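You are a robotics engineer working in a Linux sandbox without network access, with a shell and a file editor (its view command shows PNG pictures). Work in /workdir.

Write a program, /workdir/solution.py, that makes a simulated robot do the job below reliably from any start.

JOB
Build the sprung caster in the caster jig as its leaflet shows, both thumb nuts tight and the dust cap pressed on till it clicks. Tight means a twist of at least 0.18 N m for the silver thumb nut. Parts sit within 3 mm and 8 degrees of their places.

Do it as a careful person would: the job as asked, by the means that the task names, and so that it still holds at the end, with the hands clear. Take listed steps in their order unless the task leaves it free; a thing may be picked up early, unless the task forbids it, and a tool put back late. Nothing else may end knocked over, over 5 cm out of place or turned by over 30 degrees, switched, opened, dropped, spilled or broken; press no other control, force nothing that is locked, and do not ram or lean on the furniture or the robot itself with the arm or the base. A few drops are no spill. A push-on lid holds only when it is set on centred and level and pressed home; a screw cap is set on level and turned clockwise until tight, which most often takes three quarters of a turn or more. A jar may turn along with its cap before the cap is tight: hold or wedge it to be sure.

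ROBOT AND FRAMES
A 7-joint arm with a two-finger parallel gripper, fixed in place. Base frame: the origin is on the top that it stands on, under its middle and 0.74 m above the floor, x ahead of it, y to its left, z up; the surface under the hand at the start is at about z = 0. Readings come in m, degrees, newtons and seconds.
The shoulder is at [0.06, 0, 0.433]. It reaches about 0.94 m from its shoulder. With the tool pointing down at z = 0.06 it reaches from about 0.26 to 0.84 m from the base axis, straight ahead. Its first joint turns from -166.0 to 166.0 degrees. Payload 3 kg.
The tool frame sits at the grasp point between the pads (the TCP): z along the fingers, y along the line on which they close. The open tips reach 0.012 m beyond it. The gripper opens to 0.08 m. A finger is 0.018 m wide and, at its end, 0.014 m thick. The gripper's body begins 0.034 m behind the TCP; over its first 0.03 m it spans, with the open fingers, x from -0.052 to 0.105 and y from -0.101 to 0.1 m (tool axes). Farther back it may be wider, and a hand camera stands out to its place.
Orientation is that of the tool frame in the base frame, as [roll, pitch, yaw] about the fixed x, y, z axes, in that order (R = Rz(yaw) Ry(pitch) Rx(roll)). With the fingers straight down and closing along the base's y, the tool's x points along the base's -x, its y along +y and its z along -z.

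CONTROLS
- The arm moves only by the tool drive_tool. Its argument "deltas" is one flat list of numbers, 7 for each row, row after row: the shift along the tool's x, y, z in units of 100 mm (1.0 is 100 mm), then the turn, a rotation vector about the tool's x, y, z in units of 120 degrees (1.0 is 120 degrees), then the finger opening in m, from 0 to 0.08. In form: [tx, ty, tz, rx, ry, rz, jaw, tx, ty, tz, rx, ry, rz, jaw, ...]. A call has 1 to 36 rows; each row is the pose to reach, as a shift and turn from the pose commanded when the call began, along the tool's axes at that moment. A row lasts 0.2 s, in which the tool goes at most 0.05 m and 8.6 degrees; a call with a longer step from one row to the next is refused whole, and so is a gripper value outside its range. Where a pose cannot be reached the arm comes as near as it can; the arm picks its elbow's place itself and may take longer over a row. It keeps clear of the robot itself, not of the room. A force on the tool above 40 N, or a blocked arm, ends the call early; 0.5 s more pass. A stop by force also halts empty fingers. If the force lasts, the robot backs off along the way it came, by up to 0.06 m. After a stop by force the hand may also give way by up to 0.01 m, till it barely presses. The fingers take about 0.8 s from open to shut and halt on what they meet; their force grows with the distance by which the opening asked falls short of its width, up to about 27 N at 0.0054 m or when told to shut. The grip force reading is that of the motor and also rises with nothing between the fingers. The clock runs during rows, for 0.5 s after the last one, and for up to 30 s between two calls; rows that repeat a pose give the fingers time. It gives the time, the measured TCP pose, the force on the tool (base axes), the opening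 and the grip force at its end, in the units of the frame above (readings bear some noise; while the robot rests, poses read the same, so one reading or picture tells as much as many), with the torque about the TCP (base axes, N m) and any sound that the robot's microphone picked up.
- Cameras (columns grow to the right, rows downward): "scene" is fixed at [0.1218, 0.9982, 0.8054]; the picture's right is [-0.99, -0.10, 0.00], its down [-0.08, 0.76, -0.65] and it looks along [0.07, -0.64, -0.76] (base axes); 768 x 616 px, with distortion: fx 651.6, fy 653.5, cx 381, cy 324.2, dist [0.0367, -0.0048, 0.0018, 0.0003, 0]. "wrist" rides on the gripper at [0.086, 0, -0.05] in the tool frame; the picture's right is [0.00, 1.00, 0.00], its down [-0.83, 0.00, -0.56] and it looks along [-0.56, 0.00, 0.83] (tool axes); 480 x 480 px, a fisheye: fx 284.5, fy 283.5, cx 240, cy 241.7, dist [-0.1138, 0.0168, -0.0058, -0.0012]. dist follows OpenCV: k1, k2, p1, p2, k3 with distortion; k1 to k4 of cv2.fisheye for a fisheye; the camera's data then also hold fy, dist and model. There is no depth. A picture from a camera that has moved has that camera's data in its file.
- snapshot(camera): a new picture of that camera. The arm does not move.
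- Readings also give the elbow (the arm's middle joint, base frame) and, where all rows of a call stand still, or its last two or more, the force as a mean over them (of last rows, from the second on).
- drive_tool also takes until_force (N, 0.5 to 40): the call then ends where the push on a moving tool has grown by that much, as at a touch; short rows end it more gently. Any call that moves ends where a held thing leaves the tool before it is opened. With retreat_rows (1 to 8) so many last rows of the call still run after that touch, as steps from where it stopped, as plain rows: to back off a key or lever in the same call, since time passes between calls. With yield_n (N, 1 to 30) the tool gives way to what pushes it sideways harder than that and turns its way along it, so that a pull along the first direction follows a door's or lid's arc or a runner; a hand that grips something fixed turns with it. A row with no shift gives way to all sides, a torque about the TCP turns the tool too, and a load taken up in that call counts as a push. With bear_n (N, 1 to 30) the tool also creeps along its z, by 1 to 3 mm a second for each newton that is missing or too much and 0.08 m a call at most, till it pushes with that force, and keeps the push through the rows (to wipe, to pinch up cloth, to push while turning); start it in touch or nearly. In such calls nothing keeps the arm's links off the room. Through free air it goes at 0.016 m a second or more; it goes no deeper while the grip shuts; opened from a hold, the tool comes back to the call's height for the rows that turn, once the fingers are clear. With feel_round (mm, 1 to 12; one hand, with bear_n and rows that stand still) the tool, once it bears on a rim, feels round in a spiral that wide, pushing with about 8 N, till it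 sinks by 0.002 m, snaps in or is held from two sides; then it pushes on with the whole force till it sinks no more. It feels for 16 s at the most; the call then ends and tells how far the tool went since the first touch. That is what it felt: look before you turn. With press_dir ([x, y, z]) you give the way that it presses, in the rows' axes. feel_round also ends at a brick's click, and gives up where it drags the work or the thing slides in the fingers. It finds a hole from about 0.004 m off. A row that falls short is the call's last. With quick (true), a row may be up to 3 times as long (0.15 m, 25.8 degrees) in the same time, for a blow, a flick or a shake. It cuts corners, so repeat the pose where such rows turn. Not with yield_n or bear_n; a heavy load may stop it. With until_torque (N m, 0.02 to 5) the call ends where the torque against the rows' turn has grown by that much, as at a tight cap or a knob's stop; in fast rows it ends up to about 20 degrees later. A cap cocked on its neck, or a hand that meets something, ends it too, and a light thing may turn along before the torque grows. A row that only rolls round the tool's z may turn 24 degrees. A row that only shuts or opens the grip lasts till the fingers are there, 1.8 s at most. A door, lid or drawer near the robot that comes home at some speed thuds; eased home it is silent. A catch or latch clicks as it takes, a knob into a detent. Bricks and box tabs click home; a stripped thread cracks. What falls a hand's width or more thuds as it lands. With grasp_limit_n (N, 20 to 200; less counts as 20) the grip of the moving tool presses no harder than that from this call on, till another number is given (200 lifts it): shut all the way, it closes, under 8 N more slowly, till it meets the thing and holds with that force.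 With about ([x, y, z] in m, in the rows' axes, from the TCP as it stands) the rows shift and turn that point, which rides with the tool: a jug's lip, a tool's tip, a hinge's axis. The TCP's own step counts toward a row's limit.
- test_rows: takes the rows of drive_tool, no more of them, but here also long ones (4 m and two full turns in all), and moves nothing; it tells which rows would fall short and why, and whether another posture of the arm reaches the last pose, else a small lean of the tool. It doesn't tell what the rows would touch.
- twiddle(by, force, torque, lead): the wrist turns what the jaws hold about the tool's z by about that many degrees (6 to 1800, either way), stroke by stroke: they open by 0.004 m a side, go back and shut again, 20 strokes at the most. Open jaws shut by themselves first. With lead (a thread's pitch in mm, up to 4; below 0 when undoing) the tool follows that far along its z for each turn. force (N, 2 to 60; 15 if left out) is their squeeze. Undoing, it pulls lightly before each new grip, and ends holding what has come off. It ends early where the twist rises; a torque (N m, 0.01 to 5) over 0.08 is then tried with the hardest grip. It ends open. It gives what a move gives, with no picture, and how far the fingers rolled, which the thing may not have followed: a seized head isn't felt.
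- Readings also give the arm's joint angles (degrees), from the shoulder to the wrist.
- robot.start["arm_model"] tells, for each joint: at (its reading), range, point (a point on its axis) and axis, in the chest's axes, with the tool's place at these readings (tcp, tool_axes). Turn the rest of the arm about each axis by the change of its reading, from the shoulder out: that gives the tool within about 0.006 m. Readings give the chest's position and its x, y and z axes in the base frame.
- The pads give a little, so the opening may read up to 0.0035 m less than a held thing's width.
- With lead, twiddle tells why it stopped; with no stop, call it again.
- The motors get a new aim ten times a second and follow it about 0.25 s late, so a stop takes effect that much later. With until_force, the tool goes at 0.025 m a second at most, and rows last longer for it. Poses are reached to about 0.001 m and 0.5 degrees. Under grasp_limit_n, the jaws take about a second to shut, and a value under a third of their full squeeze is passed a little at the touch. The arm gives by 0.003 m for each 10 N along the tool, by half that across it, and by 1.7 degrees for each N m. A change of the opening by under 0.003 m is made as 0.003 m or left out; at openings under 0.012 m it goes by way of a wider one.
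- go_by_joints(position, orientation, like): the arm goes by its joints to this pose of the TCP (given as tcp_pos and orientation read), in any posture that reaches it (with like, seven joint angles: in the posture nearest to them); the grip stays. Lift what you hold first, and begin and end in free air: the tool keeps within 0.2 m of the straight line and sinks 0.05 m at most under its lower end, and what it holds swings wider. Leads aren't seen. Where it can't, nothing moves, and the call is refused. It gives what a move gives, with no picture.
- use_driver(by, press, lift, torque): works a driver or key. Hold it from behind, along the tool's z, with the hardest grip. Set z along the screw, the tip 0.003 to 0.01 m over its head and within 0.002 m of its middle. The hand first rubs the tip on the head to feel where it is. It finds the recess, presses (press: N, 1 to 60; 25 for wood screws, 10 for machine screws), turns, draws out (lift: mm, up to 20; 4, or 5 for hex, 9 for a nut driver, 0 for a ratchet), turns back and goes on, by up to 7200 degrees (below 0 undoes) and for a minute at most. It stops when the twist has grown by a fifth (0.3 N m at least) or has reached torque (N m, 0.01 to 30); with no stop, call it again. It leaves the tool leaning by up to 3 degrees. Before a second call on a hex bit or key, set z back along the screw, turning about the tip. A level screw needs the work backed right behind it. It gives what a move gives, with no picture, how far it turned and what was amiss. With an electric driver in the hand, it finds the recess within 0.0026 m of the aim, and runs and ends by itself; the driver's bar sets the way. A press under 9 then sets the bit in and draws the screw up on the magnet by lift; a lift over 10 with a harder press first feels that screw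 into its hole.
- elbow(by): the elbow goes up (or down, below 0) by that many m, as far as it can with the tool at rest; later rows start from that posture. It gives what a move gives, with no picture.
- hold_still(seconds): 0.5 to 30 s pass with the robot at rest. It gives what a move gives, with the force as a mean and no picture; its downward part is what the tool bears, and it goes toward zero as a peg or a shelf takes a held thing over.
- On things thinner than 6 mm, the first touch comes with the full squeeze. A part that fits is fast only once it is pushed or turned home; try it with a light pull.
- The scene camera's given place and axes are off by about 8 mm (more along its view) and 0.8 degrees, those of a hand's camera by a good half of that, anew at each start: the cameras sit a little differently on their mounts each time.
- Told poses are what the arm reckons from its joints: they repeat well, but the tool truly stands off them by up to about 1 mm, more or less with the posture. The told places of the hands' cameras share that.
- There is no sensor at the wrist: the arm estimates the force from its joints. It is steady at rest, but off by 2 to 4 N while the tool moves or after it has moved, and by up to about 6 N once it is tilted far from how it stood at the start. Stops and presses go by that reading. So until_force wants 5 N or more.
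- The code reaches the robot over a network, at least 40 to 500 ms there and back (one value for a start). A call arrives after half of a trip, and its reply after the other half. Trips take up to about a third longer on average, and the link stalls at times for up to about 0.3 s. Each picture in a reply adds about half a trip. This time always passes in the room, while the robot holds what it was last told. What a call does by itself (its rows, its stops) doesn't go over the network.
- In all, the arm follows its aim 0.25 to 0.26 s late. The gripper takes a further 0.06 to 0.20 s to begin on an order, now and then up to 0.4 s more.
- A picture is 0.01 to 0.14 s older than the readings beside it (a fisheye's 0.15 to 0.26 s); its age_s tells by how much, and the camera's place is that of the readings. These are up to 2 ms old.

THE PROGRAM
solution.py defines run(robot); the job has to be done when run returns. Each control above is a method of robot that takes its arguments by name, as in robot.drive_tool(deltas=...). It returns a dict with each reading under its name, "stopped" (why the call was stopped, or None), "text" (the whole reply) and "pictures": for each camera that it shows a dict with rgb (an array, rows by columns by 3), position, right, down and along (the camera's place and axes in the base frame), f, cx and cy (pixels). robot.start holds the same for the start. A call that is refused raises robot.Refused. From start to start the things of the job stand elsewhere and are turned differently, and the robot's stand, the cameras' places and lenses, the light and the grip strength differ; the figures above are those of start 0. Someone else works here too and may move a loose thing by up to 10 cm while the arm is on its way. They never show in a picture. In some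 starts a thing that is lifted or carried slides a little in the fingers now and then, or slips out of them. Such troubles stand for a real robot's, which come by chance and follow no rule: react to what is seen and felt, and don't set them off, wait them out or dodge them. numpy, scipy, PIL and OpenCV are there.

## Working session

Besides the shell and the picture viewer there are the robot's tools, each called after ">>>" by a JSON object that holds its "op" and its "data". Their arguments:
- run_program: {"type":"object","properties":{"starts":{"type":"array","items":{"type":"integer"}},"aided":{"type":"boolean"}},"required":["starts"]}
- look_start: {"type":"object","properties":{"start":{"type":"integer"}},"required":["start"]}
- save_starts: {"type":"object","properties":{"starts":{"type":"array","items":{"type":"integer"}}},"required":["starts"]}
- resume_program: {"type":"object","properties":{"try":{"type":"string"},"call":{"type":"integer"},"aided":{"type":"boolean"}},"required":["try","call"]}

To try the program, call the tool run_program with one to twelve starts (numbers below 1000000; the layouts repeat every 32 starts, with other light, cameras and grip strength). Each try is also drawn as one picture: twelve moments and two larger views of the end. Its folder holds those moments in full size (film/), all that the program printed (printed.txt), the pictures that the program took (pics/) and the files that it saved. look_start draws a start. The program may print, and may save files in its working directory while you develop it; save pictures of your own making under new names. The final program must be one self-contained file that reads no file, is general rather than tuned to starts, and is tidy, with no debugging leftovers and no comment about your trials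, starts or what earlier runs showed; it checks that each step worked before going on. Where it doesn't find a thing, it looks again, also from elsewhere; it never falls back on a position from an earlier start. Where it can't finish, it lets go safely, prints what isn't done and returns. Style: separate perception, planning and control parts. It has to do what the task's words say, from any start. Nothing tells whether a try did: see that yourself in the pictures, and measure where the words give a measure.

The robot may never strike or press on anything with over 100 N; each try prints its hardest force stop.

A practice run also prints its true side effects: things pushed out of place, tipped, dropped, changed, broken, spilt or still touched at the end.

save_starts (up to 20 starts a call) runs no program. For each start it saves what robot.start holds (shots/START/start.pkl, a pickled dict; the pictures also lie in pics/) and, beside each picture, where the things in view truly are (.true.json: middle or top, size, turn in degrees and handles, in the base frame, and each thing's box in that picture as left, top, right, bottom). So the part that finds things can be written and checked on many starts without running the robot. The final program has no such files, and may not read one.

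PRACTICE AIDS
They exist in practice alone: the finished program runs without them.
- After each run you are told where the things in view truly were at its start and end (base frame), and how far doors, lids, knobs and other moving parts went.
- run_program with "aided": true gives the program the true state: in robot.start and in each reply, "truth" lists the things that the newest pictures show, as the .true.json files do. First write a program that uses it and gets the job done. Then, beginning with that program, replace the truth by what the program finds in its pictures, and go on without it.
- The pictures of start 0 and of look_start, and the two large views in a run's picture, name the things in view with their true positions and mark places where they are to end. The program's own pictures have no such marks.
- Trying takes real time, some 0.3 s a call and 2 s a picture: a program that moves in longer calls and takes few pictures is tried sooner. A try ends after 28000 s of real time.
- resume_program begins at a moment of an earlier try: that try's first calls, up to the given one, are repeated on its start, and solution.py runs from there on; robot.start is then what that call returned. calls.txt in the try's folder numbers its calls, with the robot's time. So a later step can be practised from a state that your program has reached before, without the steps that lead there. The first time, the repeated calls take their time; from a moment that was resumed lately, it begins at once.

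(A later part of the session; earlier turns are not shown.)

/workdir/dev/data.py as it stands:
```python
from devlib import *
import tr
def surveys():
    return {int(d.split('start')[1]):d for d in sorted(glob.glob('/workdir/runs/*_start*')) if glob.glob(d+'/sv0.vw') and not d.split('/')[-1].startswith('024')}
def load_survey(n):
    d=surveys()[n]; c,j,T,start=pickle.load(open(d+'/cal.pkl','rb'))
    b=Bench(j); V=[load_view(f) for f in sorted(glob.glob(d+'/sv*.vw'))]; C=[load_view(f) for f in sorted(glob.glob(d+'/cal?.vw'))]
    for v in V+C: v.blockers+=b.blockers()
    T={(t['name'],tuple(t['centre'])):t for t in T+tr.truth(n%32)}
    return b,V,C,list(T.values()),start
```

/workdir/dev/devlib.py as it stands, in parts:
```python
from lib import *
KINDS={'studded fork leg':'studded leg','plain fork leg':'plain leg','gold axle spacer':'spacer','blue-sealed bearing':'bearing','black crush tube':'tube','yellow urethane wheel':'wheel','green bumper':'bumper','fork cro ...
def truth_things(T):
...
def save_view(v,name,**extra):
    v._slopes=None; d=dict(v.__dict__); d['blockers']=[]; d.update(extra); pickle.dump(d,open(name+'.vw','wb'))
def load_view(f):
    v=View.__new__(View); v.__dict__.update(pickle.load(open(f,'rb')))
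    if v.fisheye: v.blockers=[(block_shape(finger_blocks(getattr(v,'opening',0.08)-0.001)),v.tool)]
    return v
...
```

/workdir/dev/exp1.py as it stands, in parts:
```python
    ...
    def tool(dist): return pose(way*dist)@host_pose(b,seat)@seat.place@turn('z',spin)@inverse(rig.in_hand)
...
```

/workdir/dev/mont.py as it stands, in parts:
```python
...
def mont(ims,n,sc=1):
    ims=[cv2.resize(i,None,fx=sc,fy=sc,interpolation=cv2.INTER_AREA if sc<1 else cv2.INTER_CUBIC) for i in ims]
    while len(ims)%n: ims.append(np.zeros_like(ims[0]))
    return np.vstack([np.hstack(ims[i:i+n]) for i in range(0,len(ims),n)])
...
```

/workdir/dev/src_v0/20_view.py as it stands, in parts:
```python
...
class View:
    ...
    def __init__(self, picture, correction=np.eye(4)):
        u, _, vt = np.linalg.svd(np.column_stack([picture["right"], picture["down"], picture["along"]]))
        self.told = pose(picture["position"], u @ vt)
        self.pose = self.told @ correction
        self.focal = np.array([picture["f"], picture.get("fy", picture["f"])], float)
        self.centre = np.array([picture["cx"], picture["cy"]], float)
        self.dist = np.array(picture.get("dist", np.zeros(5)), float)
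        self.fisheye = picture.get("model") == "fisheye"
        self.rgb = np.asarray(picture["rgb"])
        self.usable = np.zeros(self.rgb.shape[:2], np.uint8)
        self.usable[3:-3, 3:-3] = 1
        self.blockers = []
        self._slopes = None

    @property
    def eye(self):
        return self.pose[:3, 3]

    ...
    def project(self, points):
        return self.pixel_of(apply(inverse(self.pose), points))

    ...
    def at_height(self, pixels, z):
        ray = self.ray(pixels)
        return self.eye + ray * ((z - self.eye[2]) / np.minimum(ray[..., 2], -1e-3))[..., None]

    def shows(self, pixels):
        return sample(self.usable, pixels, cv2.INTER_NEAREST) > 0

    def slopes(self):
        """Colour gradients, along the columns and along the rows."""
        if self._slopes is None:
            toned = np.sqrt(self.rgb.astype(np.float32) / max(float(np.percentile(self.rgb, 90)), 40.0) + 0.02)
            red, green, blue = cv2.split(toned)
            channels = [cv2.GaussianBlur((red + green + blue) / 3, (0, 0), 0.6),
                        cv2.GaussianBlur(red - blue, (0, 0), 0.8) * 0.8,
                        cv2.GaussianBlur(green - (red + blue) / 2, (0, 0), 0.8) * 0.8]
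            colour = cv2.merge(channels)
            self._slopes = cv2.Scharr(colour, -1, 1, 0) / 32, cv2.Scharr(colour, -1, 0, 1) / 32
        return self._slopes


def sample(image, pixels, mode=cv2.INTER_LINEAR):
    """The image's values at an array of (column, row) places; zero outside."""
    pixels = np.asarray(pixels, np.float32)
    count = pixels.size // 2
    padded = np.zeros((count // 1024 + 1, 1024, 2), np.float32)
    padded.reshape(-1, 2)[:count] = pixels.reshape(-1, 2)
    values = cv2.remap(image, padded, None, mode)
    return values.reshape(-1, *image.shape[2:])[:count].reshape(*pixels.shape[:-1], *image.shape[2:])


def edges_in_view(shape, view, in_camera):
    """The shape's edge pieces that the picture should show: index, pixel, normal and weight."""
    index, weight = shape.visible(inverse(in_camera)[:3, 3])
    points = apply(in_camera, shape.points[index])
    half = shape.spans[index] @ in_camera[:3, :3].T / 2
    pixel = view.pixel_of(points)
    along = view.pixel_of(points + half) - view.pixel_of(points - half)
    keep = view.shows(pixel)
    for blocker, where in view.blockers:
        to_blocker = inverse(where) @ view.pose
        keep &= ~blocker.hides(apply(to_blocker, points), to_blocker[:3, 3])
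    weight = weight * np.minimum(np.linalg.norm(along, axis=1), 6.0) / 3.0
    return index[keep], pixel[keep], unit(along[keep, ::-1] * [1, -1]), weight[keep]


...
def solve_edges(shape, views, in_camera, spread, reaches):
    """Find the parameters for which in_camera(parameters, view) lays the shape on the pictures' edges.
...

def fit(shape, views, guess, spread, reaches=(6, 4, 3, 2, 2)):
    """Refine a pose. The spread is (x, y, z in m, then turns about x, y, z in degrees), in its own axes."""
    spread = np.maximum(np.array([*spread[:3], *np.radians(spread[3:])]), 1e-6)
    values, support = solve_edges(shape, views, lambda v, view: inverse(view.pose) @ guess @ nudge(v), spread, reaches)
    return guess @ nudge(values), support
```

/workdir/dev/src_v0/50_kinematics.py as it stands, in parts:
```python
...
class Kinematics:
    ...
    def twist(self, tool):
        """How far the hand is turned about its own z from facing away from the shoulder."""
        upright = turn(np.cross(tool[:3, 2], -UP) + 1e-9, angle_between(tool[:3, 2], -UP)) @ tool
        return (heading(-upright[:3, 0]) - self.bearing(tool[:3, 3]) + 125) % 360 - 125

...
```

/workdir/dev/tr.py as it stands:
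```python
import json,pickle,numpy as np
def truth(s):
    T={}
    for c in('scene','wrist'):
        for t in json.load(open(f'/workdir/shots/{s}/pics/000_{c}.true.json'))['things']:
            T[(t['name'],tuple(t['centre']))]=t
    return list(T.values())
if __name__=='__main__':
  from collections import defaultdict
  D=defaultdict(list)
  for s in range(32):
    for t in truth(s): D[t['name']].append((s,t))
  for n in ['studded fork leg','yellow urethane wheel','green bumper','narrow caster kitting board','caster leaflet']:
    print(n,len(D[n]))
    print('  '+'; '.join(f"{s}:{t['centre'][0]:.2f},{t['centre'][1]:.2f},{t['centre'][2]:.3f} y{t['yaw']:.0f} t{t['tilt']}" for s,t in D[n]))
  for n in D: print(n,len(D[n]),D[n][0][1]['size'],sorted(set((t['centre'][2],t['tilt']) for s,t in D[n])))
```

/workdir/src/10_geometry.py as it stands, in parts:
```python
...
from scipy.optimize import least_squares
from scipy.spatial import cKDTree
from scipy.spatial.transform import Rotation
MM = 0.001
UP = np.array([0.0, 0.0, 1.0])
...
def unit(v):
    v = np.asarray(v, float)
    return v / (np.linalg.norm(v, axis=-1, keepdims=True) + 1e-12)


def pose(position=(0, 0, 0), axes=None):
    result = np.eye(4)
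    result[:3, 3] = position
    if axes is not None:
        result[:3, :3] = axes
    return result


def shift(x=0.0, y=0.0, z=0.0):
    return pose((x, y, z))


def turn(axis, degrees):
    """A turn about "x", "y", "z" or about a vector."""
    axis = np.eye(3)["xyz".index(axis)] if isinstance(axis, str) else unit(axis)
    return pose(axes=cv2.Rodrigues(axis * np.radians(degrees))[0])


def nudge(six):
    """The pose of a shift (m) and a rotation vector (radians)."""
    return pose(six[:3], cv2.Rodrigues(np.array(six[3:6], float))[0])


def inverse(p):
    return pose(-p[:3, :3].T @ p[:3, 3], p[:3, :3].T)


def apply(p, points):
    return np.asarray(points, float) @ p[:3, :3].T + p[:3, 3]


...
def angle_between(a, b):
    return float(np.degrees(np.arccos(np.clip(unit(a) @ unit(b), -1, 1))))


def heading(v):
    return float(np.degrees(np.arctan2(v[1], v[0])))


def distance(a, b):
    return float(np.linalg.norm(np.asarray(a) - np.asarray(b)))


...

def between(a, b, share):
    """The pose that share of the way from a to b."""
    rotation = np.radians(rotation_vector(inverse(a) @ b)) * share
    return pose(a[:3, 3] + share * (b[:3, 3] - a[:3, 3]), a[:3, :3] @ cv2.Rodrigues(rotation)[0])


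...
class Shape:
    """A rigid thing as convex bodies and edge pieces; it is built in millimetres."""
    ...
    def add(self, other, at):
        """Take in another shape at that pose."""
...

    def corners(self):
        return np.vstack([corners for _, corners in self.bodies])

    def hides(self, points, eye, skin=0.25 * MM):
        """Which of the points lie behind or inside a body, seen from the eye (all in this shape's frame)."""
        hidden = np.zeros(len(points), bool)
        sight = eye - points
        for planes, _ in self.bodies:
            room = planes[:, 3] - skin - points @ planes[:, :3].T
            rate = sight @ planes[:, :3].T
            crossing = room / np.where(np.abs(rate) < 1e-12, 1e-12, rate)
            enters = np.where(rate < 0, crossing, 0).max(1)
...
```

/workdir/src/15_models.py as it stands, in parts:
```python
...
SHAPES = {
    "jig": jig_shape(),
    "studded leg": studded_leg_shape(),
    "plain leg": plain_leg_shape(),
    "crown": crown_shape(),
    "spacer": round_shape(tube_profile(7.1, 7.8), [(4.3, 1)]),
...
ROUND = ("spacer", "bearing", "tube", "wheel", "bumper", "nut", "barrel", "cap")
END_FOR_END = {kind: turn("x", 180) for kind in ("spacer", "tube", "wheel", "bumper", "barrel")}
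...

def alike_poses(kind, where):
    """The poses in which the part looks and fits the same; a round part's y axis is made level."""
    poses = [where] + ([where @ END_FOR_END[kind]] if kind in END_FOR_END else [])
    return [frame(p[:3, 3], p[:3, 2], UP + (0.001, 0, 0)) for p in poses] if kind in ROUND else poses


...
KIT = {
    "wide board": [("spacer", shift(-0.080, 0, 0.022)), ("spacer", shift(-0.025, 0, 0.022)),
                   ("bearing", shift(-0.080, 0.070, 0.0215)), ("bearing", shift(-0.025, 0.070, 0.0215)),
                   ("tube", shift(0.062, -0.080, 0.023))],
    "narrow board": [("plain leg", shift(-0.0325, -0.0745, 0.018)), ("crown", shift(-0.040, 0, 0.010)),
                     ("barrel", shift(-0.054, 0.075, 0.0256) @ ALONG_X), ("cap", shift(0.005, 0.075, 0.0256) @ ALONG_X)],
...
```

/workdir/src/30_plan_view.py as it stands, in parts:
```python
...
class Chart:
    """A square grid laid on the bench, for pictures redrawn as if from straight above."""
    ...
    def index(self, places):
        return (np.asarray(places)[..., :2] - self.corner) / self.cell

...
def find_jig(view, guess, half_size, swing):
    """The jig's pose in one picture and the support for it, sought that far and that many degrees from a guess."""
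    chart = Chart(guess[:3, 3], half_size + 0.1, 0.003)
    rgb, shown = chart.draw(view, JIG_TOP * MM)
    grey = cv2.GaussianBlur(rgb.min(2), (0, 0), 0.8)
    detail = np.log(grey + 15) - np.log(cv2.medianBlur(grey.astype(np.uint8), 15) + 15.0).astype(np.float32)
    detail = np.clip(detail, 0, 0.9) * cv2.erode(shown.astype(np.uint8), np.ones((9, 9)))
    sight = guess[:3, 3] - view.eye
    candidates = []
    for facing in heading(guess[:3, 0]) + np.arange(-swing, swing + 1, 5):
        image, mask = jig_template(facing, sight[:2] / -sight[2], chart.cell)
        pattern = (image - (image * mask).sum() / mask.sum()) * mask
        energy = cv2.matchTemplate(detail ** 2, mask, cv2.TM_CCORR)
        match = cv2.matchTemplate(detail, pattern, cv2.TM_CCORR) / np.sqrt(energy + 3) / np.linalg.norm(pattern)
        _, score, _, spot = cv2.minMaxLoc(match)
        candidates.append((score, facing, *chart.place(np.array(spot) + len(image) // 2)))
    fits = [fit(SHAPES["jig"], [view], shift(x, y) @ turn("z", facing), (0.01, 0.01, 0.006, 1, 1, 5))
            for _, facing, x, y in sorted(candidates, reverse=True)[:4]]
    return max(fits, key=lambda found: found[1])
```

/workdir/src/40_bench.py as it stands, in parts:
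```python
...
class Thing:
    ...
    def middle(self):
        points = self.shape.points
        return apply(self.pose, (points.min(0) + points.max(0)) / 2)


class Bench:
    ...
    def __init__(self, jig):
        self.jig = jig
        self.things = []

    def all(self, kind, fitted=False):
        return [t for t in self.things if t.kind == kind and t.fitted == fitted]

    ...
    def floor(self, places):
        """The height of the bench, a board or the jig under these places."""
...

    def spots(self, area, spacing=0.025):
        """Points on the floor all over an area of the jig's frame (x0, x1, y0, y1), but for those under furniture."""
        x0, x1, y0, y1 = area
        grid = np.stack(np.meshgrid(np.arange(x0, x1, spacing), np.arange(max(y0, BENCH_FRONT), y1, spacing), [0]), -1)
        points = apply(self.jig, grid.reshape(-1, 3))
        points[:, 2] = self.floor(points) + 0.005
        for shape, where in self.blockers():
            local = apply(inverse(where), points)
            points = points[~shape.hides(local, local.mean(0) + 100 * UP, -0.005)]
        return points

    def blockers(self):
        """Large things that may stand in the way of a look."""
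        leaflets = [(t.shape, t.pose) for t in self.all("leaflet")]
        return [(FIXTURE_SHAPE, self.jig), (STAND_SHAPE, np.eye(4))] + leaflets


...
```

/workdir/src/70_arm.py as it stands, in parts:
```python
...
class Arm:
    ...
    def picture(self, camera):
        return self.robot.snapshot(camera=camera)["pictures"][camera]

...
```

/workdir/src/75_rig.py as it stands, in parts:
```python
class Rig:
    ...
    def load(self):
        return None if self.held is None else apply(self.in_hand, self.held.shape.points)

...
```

```bash
cd /workdir; python3 - <<'E'
p='/workdir/src/10_geometry.py'; s=open(p).read()
s=s.replace('''    def corners(self):
        return np.vstack([corners for _, corners in self.bodies])
''','''    def corners(self):
        return np.vstack([corners for _, corners in self.bodies])

    @property
    def middle(self):
        return (self.points.min(0) + self.points.max(0)) / 2

    @property
    def radius(self):
        return float(np.linalg.norm(self.points - self.middle, axis=1).max())
''')
s=s.replace('''def between(a, b, share):''','''def turn_onto(a, b):
    """The shortest turn that brings direction a onto direction b."""
    return turn(np.cross(a, b) + 1e-9 * np.cross(a, (0.3, 0.5, 0.1)), angle_between(a, b))


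def turned_about(point, rotation, where):
    """The pose after a turn, given in the base axes, about that point."""
    return pose(point) @ rotation @ pose(-np.asarray(point)) @ where


def between(a, b, share):''')
open(p,'w').write(s)

p='/workdir/src/50_kinematics.py'; s=open(p).read()
s=s.replace("turn(np.cross(tool[:3, 2], -UP) + 1e-9, angle_between(tool[:3, 2], -UP)) @ tool","turn_onto(tool[:3, 2], -UP) @ tool")
open(p,'w').write(s)

p='/workdir/src/20_view.py'; s=open(p).read()
i=s.index('def fit(')
s=s[:i]+'''def fit(shape, views, guess, spread, reaches=(6, 4, 3, 2, 2), axes=np.eye(4)):
    """Refine a pose. The spread is x, y, z in mm, then turns about x, y, z in degrees, all in the given axes."""
    pivot = pose(apply(guess, shape.middle), axes[:3, :3])
    from_pivot = inverse(pivot) @ guess
    spread = np.maximum(np.append(np.array(spread[:3]) * MM, np.radians(spread[3:])), 1e-6)
    values, support = solve_edges(shape, views, lambda v, view: inverse(view.pose) @ pivot @ nudge(v) @ from_pivot, spread, reaches)
    return pivot @ nudge(values) @ from_pivot, support
'''
s=s.replace('''    def slopes(self):''','''    def sees(self, points):
        """Which points lie in the picture with none of the blockers in front of them."""
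        seen = self.shows(self.project(points))
        for shape, where in self.blockers:
            seen[seen] = ~shape.hides(apply(inverse(where), points[seen]), apply(inverse(where), self.eye))
        return seen

    def silhouette(self, shape, where):
        mask = np.zeros_like(self.usable)
        for _, corners in shape.bodies:
            pixels = np.round(self.project(apply(where, corners)) * 16).astype(np.int32)
            cv2.fillConvexPoly(mask, cv2.convexHull(pixels), 1, shift=4)
        return mask > 0

    def slopes(self):''')
s=s.replace('''        self._slopes = None

    @property''','''        self._slopes = self._edge_maps = None

    @property''')
s=s.replace('''

def sample(image''','''
    def edge_maps(self):
        """For eight directions, how near each pixel is to a clear edge that faces that way."""
        if self._edge_maps is None:
            across, down = self.slopes()
            strength = np.array([np.linalg.norm(across * np.cos(a) + down * np.sin(a), axis=2) for a in np.arange(8) * np.pi / 8])
            aligned = (strength / (strength.max(0) + 1e-6)) ** 4 * np.clip((strength - 0.008) / 0.04, 0, 1)
            self._edge_maps = np.array([cv2.GaussianBlur(cv2.dilate(m, np.ones((2, 2))), (0, 0), 1.0) for m in aligned])
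        return self._edge_maps


def sample(image''')
s=s.replace('''    keep = view.shows(pixel)
    for blocker, where in view.blockers:
        to_blocker = inverse(where) @ view.pose
        keep &= ~blocker.hides(apply(to_blocker, points), to_blocker[:3, 3])
''','''    keep = view.sees(apply(view.pose, points))
''')
open(p,'w').write(s)

p='/workdir/src/30_plan_view.py'; s=open(p).read()
s=s.replace("(0.01, 0.01, 0.006, 1, 1, 5)","(10, 10, 6, 1, 1, 5)")
open(p,'w').write(s)

p='/workdir/src/40_bench.py'; s=open(p).read()
s=s.replace('''        points = self.shape.points
        return apply(self.pose, (points.min(0) + points.max(0)) / 2)''','''        return apply(self.pose, self.shape.middle)''')
s=s.replace('''        self.things = []
''','''        self.things = []
        self.colour = None
''')
s=s.replace("local.mean(0) + 100 * UP, -0.005)","100 * UP, -0.005)")
open(p,'w').write(s)
p='/workdir/dev/devlib.py'; s=open(p).read()
s=s.replace("v._slopes=None; d=dict(v.__dict__); d['blockers']=[]","d=dict(v.__dict__); d['_slopes']=d['_edge_maps']=None; d['blockers']=[]")
s=s.replace("v.__dict__.update(pickle.load(open(f,'rb')))","v.__dict__.update(pickle.load(open(f,'rb'))); v._edge_maps=None")
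open(p,'w').write(s)
E
cat > src/42_finding.py <<'E'


# =============================================================================
# Perception: finding the boards, the leaflet and the parts
# =============================================================================

# A hue is (log red / green, log blue / green), reckoned from that of the bare bench.
HUES = {"bench": (0, 0), "grey": (0.14, -0.11), "wood": (0.29, -0.37), "red": (0.65, -0.15),
        "yellow": (0.33, -0.75), "green": (-0.35, -0.4)}
COLOUR_OF = {"studded leg": "red", "plain leg": "red", "wheel": "yellow", "spacer": "yellow", "bumper": "green"}
WORK_AREA = (-0.46, 0.46, -0.25, 0.28)


def bench_colour(bench, views):
    points = bench.spots(WORK_AREA)
    return np.median(np.vstack([sample(view.rgb, view.project(points[view.sees(points)])) for view in views]), 0)


@lru_cache(16)
def tones(bench, view):
    """For each pixel two numbers for the hue and one for the brightness, and the index of the nearest of the hues."""
    log = np.log((cv2.GaussianBlur(view.rgb.astype(np.float32), (0, 0), 1.0) + 6) / (bench.colour + 6)).astype(np.float32)
    tone = np.dstack([log[..., 0] - log[..., 1], log[..., 2] - log[..., 1], log.mean(2)])
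    return tone, np.argmin([((tone[..., :2] - hue) ** 2).sum(2) for hue in HUES.values()], 0)


def coloured(bench, view, colour):
    return tones(bench, view)[1] == list(HUES).index(colour)


def find_rectangles(bench, views, masks, height, size, area, sides=(1, 1, 1, 1)):
    """Poses of a rectangle that the masks show from above and not beyond its chosen sides, the likeliest first."""
    chart = Chart(bench.jig[:3, 3], 0.65, 0.005)
    points, total, count = chart.points(height), 0.0, 0.05
    for view, mask in zip(views, masks):
        weight = view.sees(points) * np.clip(unit(view.eye - points)[..., 2] - 0.5, 0, 1)
        total, count = total + weight * (sample(mask.astype(np.float32), view.project(points)) - 0.5), count + weight
    image, allowed = (total / count).astype(np.float32), bench.within(area, points)
    window, half, found = Chart((0, 0), np.hypot(*size) / 2 + 0.02, chart.cell), np.array(size) / 2, []
    for facing in heading(bench.jig[:3, 0]) + np.arange(-45, 46, 2):
        x, y, _ = np.moveaxis(apply(turn("z", -facing), window.points(0)), -1, 0)
        beyond = np.array([-x - half[0], x - half[0], -y - half[1], y - half[1]])
        inside, rim = beyond.max(0) < 0, (beyond.max(0) < 0.02) & (np.array(sides)[beyond.argmax(0)] > 0)
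        template = inside / inside.sum() - (rim & ~inside) / (rim & ~inside).sum()
        _, score, _, spot = cv2.minMaxLoc(cv2.filter2D(image, -1, template), allowed.astype(np.uint8))
        found.append((score, shift(*chart.place(spot)) @ turn("z", facing)))
    return [where for _, where in sorted(found, key=lambda f: -f[0])]


def find_leaflet(bench, views):
    """The leaflet's pose, from its lower edge."""
    pale = [tones(bench, view)[0][..., 2] > 0.12 for view in views]
    pale = [mask & coloured(bench, view, "grey") for mask, view in zip(pale, views)]
    strip = find_rectangles(bench, views, pale, 0.002, (0.42, 0.03), (-0.15, 0.25, 0.15, 0.36), (1, 1, 1, 0))[0]
    return fit(SHAPES["leaflet"], views, strip @ shift(y=0.0965 - 0.015), (15, 10, 0, 0, 0, 3), (12, 8, 6, 4, 3))


def find_board(bench, views, kind):
    """A kitting board's pose and the support for it."""
    loaded = Shape().add(SHAPES[kind], np.eye(4))
    for part, place in KIT[kind]:
        loaded.add(SHAPES[part], place)
    wood = [coloured(bench, view, "wood") for view in views]
    rough = find_rectangles(bench, views, wood, 0.01, np.ptp(SHAPES[kind].points, axis=0)[:2], (-0.42, 0.42, -0.25, 0.25))[0]
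    rough, _ = fit(SHAPES[kind], views, rough, (8, 8, 0, 0, 0, 3), (8, 6, 4))
    return max((fit(loaded, views, rough @ turn("z", a), (3, 3, 0, 0, 0, 1), (3, 2)) for a in (0, 180)), key=lambda f: f[1])


@lru_cache(None)
def resting_ups(kind):
    """The directions, in the part's own axes, that can point up while it lies on a flat floor."""
    if kind in ROUND:
        return [UP, np.array([1.0, 0, 0])] + ([] if kind in END_FOR_END else [-UP])
    hull = ConvexHull(SHAPES[kind].corners())
    centre, ups = np.array(BALANCE_POINT[kind]) * MM, []
    for plane in hull.equations[np.argsort(-hull.equations[:, :3] @ centre - hull.equations[:, 3])]:
        foot = centre - plane[:3] * (plane[:3] @ centre + plane[3])
        on_face = (hull.equations[:, :3] @ foot + hull.equations[:, 3]).max() < 1e-5
        if on_face and all(angle_between(-plane[:3], up) > 30 for up in ups):
            ups.append(-plane[:3])
    return ups


@lru_cache(None)
def attitudes(kind):
    """Turns that cover the ways in which the part may lie, also propped on the edge of something."""
    if kind in ROUND:
        rings = [(0, 1), (25, 6), (48, 10), (70, 12), (90, 16), (110, 12), (132, 10), (155, 6), (180, 1)]
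        rings = rings[:5] if kind in END_FOR_END else rings
        return [turn("z", 360 * k / count) @ turn("y", tilt) for tilt, count in rings for k in range(count)]
    return [turn("z", facing) @ turn_onto(up, UP) for up in resting_ups(kind) for facing in range(0, 360, 10)]


def set_on_floor(bench, shape, attitude, place):
    """The pose with this attitude and its middle over the place, with its lowest point on the floor there."""
    lowest = apply(attitude, shape.points - shape.middle)[:, 2].min()
    return pose((*place[:2], bench.floor(place[:2]) - lowest), attitude[:3, :3]) @ pose(-shape.middle)


def seeds(bench, view, kind, others):
    """Pixels at which something of the part's colour and size stands out from what is round it."""
    tone, _ = tones(bench, view)
    size = min(SHAPES[kind].radius, 0.025) * view.focal[0] / max(view.eye[2], 0.08)
    likely = coloured(bench, view, COLOUR_OF.get(kind, "grey")).astype(np.float32)
    if kind not in COLOUR_OF:
        coarse = np.clip(tone[::2, ::2] * (200, 200, 60) + 128, 0, 255).astype(np.uint8)
        contrast = np.linalg.norm(coarse - cv2.medianBlur(coarse, 2 * int(1.2 * size) + 1).astype(np.float32), axis=2)
        likely = (0.3 + 0.7 * likely) * cv2.resize(np.clip(contrast / 30, 0, 1), likely.shape[::-1])
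    for thing in others:
        likely[cv2.dilate(view.silhouette(thing.shape, thing.pose).astype(np.uint8), np.ones((3, 3))) > 0] = 0
    likely = cv2.GaussianBlur(likely * view.usable, (0, 0), size / 2)
    peaks = (likely == ndimage.maximum_filter(likely, int(1.5 * size))) & (likely > 0.15)
    return np.argwhere(peaks)[np.argsort(-likely[peaks]), ::-1]


def best_shift(shape, view, where, reach):
    """Slide the shape's outline over the picture. Returns the score and the pose, at the same height, of the best match."""
    _, pixel, normal, weight = edges_in_view(shape, view, inverse(view.pose) @ where)
    if len(pixel) < 8:
        return 0.0, where
    maps, thin = view.edge_maps(), slice(None, None, len(pixel) // 120 + 1)
    direction = np.round(np.arctan2(normal[thin, 1], normal[thin, 0]) / (np.pi / 8)).astype(int) % 8
    steps = np.arange(-reach, reach + 1, 1 + reach // 9)
    column, row = (np.clip(np.round(pixel[thin, k, None]).astype(int) + steps, 0, maps.shape[2 - k] - 1) for k in (0, 1))
    score = np.tensordot(weight[thin], maps[direction[:, None, None], row[:, :, None], column[:, None, :]], 1) / weight[thin].sum()
    down, across = np.unravel_index(score.argmax(), score.shape)
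    middle = apply(where, shape.middle)
    moved = view.at_height(view.project(middle) + (steps[across], steps[down]), middle[2])
    return float(score.max()), pose(moved - middle) @ where


def colour_share(bench, views, kind, where):
    """How much of the part's silhouette has the part's colour."""
    masks = [view.silhouette(SHAPES[kind], where) & (view.usable > 0) for view in views]
    hits = [(coloured(bench, view, COLOUR_OF.get(kind, "grey")) & mask).sum() for view, mask in zip(views, masks)]
    return sum(hits) / (sum(mask.sum() for mask in masks) + 1)


def lying_flat(bench, kind, where):
    """The nearest pose in which the part rests squarely on the floor, or None if it is far from any."""
    shape, up = SHAPES[kind], where[2, :3]
    ups = [UP, -UP, unit(up * [1, 1, 0] + 1e-9)] if kind in ROUND else resting_ups(kind)
    nearest = min(ups, key=lambda other: angle_between(up, other))
    flat = set_on_floor(bench, shape, where @ turn_onto(nearest, up), apply(where, shape.middle))
    level = np.ptp(bench.floor(apply(flat, shape.points)[apply(flat, shape.points)[:, 2].argsort()[:12]])) == 0
    close = angle_between(up, nearest) < 12 and distance(apply(flat, shape.middle), apply(where, shape.middle)) < 0.005
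    return flat if level and close else None


class Sighting:
    """A pose in which the pictures show a part, how well they bear it out, and whether it rests squarely."""

    def __init__(self, bench, views, kind, guess):
        shape = SHAPES[kind]
        views = [view for view in views if shows_well(view, apply(guess, shape.middle))]
        self.pose, self.support = fit(shape, views, guess, (6, 6, 4, 10, 10, 10), (6, 5, 4, 3, 2, 2))
        flat = lying_flat(bench, kind, self.pose)
        self.flat = False
        if flat is not None:
            flat, support = fit(shape, views, flat, (4, 4, 0, 0, 0, 8), (4, 3, 2, 2))
            if support > self.support - 0.03:
                self.pose, self.support, self.flat = flat, support, True
        self.middle = apply(self.pose, shape.middle)
        self.merit = (self.support + 0.03 * self.flat) * min(1.0, colour_share(bench, views, kind, self.pose) / 0.4)


def shows_well(view, point):
    return view.sees(point[None])[0] and angle_between(view.eye - point, UP) < 50


def examine(bench, view, views, kind, place):
    """The best sighting of a part of this kind that seems to lie about that place in the first view."""
    shape = SHAPES[kind]
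    reach = int(np.clip(0.5 * shape.radius * view.focal[0] / distance(view.eye, place), 5, 30))
    pixel, matches = view.project(place), []
    for attitude in attitudes(kind):
        height = apply(set_on_floor(bench, shape, attitude, place), shape.middle)[2]
        where = pose(view.at_height(pixel, height), attitude[:3, :3]) @ pose(-shape.middle)
        matches.append(best_shift(shape, view, where, reach))
    matches = sorted(matches, key=lambda match: -match[0])[:4]
    if kind not in ROUND:
        tilts = [turn((np.cos(a), np.sin(a), 0), 7 * k) for k in (1, 2, 3) for a in np.arange(6 * k) * np.pi / 3 / k]
        middle = apply(matches[0][1], shape.middle)
        tilted = [best_shift(shape, view, turned_about(middle, tilt, matches[0][1]), reach // 2) for tilt in tilts]
        matches = matches[:2] + sorted(tilted, key=lambda match: -match[0])[:3]
    if max(score for score, _ in matches) < 0.2:
        return None
    return max((Sighting(bench, views, kind, where) for _, where in matches), key=lambda sighting: sighting.merit)


def find_parts(bench, views, kind, area, sought=None):
    """Sightings of parts of this kind in the area, apart from the things already known, the best first."""
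    others = [thing for thing in bench.things if thing.kind not in (*KIT, "leaflet") and thing is not sought]
    places = []
    for view in views:
        for rank, pixel in enumerate(seeds(bench, view, kind, others)):
            place = view.at_height(pixel, bench.floor(view.at_height(pixel, 0.015)[:2]) + 0.01)
            if bench.within(area, place) and shows_well(view, place):
                places.append((distance(view.eye, place), view, place))
    found, tried = [], []
    for _, view, place in sorted(places, key=lambda p: p[0]):
        near = SHAPES[kind].radius
        if sum(distance(place, other) < near for other in tried) < 2:
            tried.append(place)
            sighting = examine(bench, view, views, kind, place)
            if sighting is not None and all(distance(sighting.middle, thing.middle) > 0.012 for thing in others):
                found.append(sighting)
    found.sort(key=lambda sighting: -sighting.merit)
    return [s for k, s in enumerate(found) if all(distance(s.middle, better.middle) > SHAPES[kind].radius for better in found[:k])]
E
python3 - <<'E'
p='/workdir/src/10_geometry.py'; s=open(p).read()
s=s.replace("from scipy.spatial import cKDTree","from scipy.spatial import ConvexHull, cKDTree")
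open(p,'w').write(s)
p='/workdir/src/15_models.py'; s=open(p).read()
s=s.replace('''

def alike_poses''','''BALANCE_POINT = {"studded leg": (39, 4, 11), "plain leg": (37, 3, 3), "crown": (19, 0, 20)}


def alike_poses''')
open(p,'w').write(s)
p='/workdir/src/40_bench.py'; s=open(p).read()
s=s.replace('''    def spots(self''','''    def within(self, area, points):
        x, y, _ = np.moveaxis(apply(inverse(self.jig), points), -1, 0)
        return (area[0] < x) & (x < area[1]) & (area[2] < y) & (y < area[3])

    def spots(self''')
open(p,'w').write(s)
E
cat > dev/t_survey.py <<'E'
from data import *
ns=[int(a) for a in sys.argv[1:]] or list(surveys())
for n in ns:
    b,V,C,T,_=load_survey(n); t0=time.time(); th=truth_things(T)
    b.colour=bench_colour(b,V); out=f'{n}:'
    def err(k,P):
        c=[t for t in T if KINDS.get(t['name'])==k]
        if not c: return 'no truth'
        t=c[0]; return f"{(P[:2,3]-t['centre'][:2])*1000} {(heading(P[:3,0])-t['yaw']+180)%360-180:.1f}"
    np.set_printoptions(precision=1)
    P,s=find_leaflet(b,V); out+=f' leaflet {err("leaflet",P)} {s:.2f}'; b.things.append(Thing('leaflet',P))
    for v in V: v.blockers.append((SHAPES['leaflet'],P))
    for k in KIT:
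        P,s=find_board(b,V,k); out+=f' | {k[:4]} {err(k,P)} {s:.2f}'
        b.things+=[Thing(k,P)]+[Thing(a,P@p) for a,p in KIT[k]]
    print(out,f'{time.time()-t0:.1f}s')
    for k,cnt in (('wheel',1),('bumper',1),('studded leg',1),('nut',2)):
        t0=time.time(); F=find_parts(b,V,k,WORK_AREA); out=f'    {k}'
        for f in F[:cnt+1]:
            t=min((t for t in T if KINDS.get(t['name'])==k),key=lambda t:distance(t['centre'],f.middle))
            d=(f.middle-t['centre'])*1000
            out+=f" | {f.merit:.2f} {'F' if f.flat else '-'} "+(f"{d} tilt {angle_between(f.pose[:3,2],UP):.0f}/{t['tilt']}" if np.linalg.norm(d)<15 else f'FALSE {apply(inverse(b.jig),f.middle)*1000}')
        print(out,f'{time.time()-t0:.1f}s')
        b.things+=[Thing(k,f.pose) for f in F[:cnt]]
E
cd dev; python3 t_survey.py 100 101 103
```

```text
100: leaflet [0.9 0.1] -0.1 0.74 | wide [-1.  -0.4] -0.0 0.67 | narr [194.5 346.2] -3.2 0.24 4.2s
    wheel | 0.76 - [-0.2  0.3  0.1] tilt 4/0 1.1s
    bumper | 0.79 - [-0.1  0.2 -1.7] tilt 1/0 0.8s
    studded leg | 0.77 - [ 0.  -0.7 -2.3] tilt 0/0 | 0.53 - FALSE [181.   57.7  48.2] 5.2s
    nut | 0.45 - FALSE [ 22.7 -40.7  32.2] | 0.43 - FALSE [176.  207.6  16.6] | 0.39 - FALSE [-11.5 -43.6  38.8] 33.2s
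101: leaflet [ 3.9 -0.9] -0.0 0.63 | wide [0.6 0.3] 0.4 0.69 | narr [ 0.3 -1.5] -0.5 0.68 3.8s
    wheel | 0.77 - [ 0.7  0.3 -1. ] tilt 1/0 1.1s
    bumper | 0.64 - [ 1.  -0.4 -2.5] tilt 2/0 1.0s
    studded leg | 0.88 F [ 1.4 -0.2  0.3] tilt 0/0 2.2s
    nut | 0.66 - [ 0.4 -1.  -2.3] tilt 4/0 | 0.58 - [ 0.3  0.7 -1.5] tilt 7/0 | 0.48 F FALSE [-332.1   85.2   11.6] 28.7s
103: leaflet [3.  1.8] 0.7 0.55 | wide [-1.1  1.9] 0.1 0.62 | narr [-0.6  0.5] 0.2 0.61 4.4s
    wheel | 0.77 - [-0.   1.4 -0.3] tilt 1/0 0.9s
    bumper | 0.64 - [-0.8  1.4 -1.5] tilt 1/0 0.7s
    studded leg | 0.70 - [-0.6  2.2 -0.9] tilt 10/10 2.5s
    nut | 0.47 - FALSE [  9.6 -42.6  38. ] | 0.41 - FALSE [-27.2 -44.6  34.7] | 0.40 - FALSE [ 19.9 -51.8  24.8] 35.4s
```

```bash
cd /workdir/dev; python3 - <<'E'
from data import *
ims=[]
for n in (100,103,97,120,125,99):
    if n not in surveys(): continue
    b,V,C,T,_=load_survey(n); b.colour=bench_colour(b,V); b.things=[t for t in truth_things(T) if t.kind!='nut']
    for t in T:
        if t['name']=='silver thumb nut':
            row=[]
            for v in V+C:
                if shows_well(v,np.array(t['centre'])) and len(row)<5:
                    c=v.project(np.array(t['centre'])); im=cv2.getRectSubPix(np.ascontiguousarray(v.rgb[:,:,::-1]),(56,56),tuple(map(float,c)))
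                    im=cv2.resize(im,None,fx=2.8,fy=2.8,interpolation=cv2.INTER_CUBIC)
                    S=seeds(b,v,'nut',[x for x in b.things if x.kind not in (*KIT,'leaflet')])
                    d=np.linalg.norm(S-c,axis=1); cv2.putText(im,f'{n} r{d.argmin()}/{len(S)} d{d.min():.0f}',(2,12),0,.45,(0,255,255)); row.append(im)
            while len(row)<5: row.append(np.zeros((157,157,3),np.uint8))
            ims+=row
cv2.imwrite('v.png',mont(ims,10))
E
```

```text
(no output)
```

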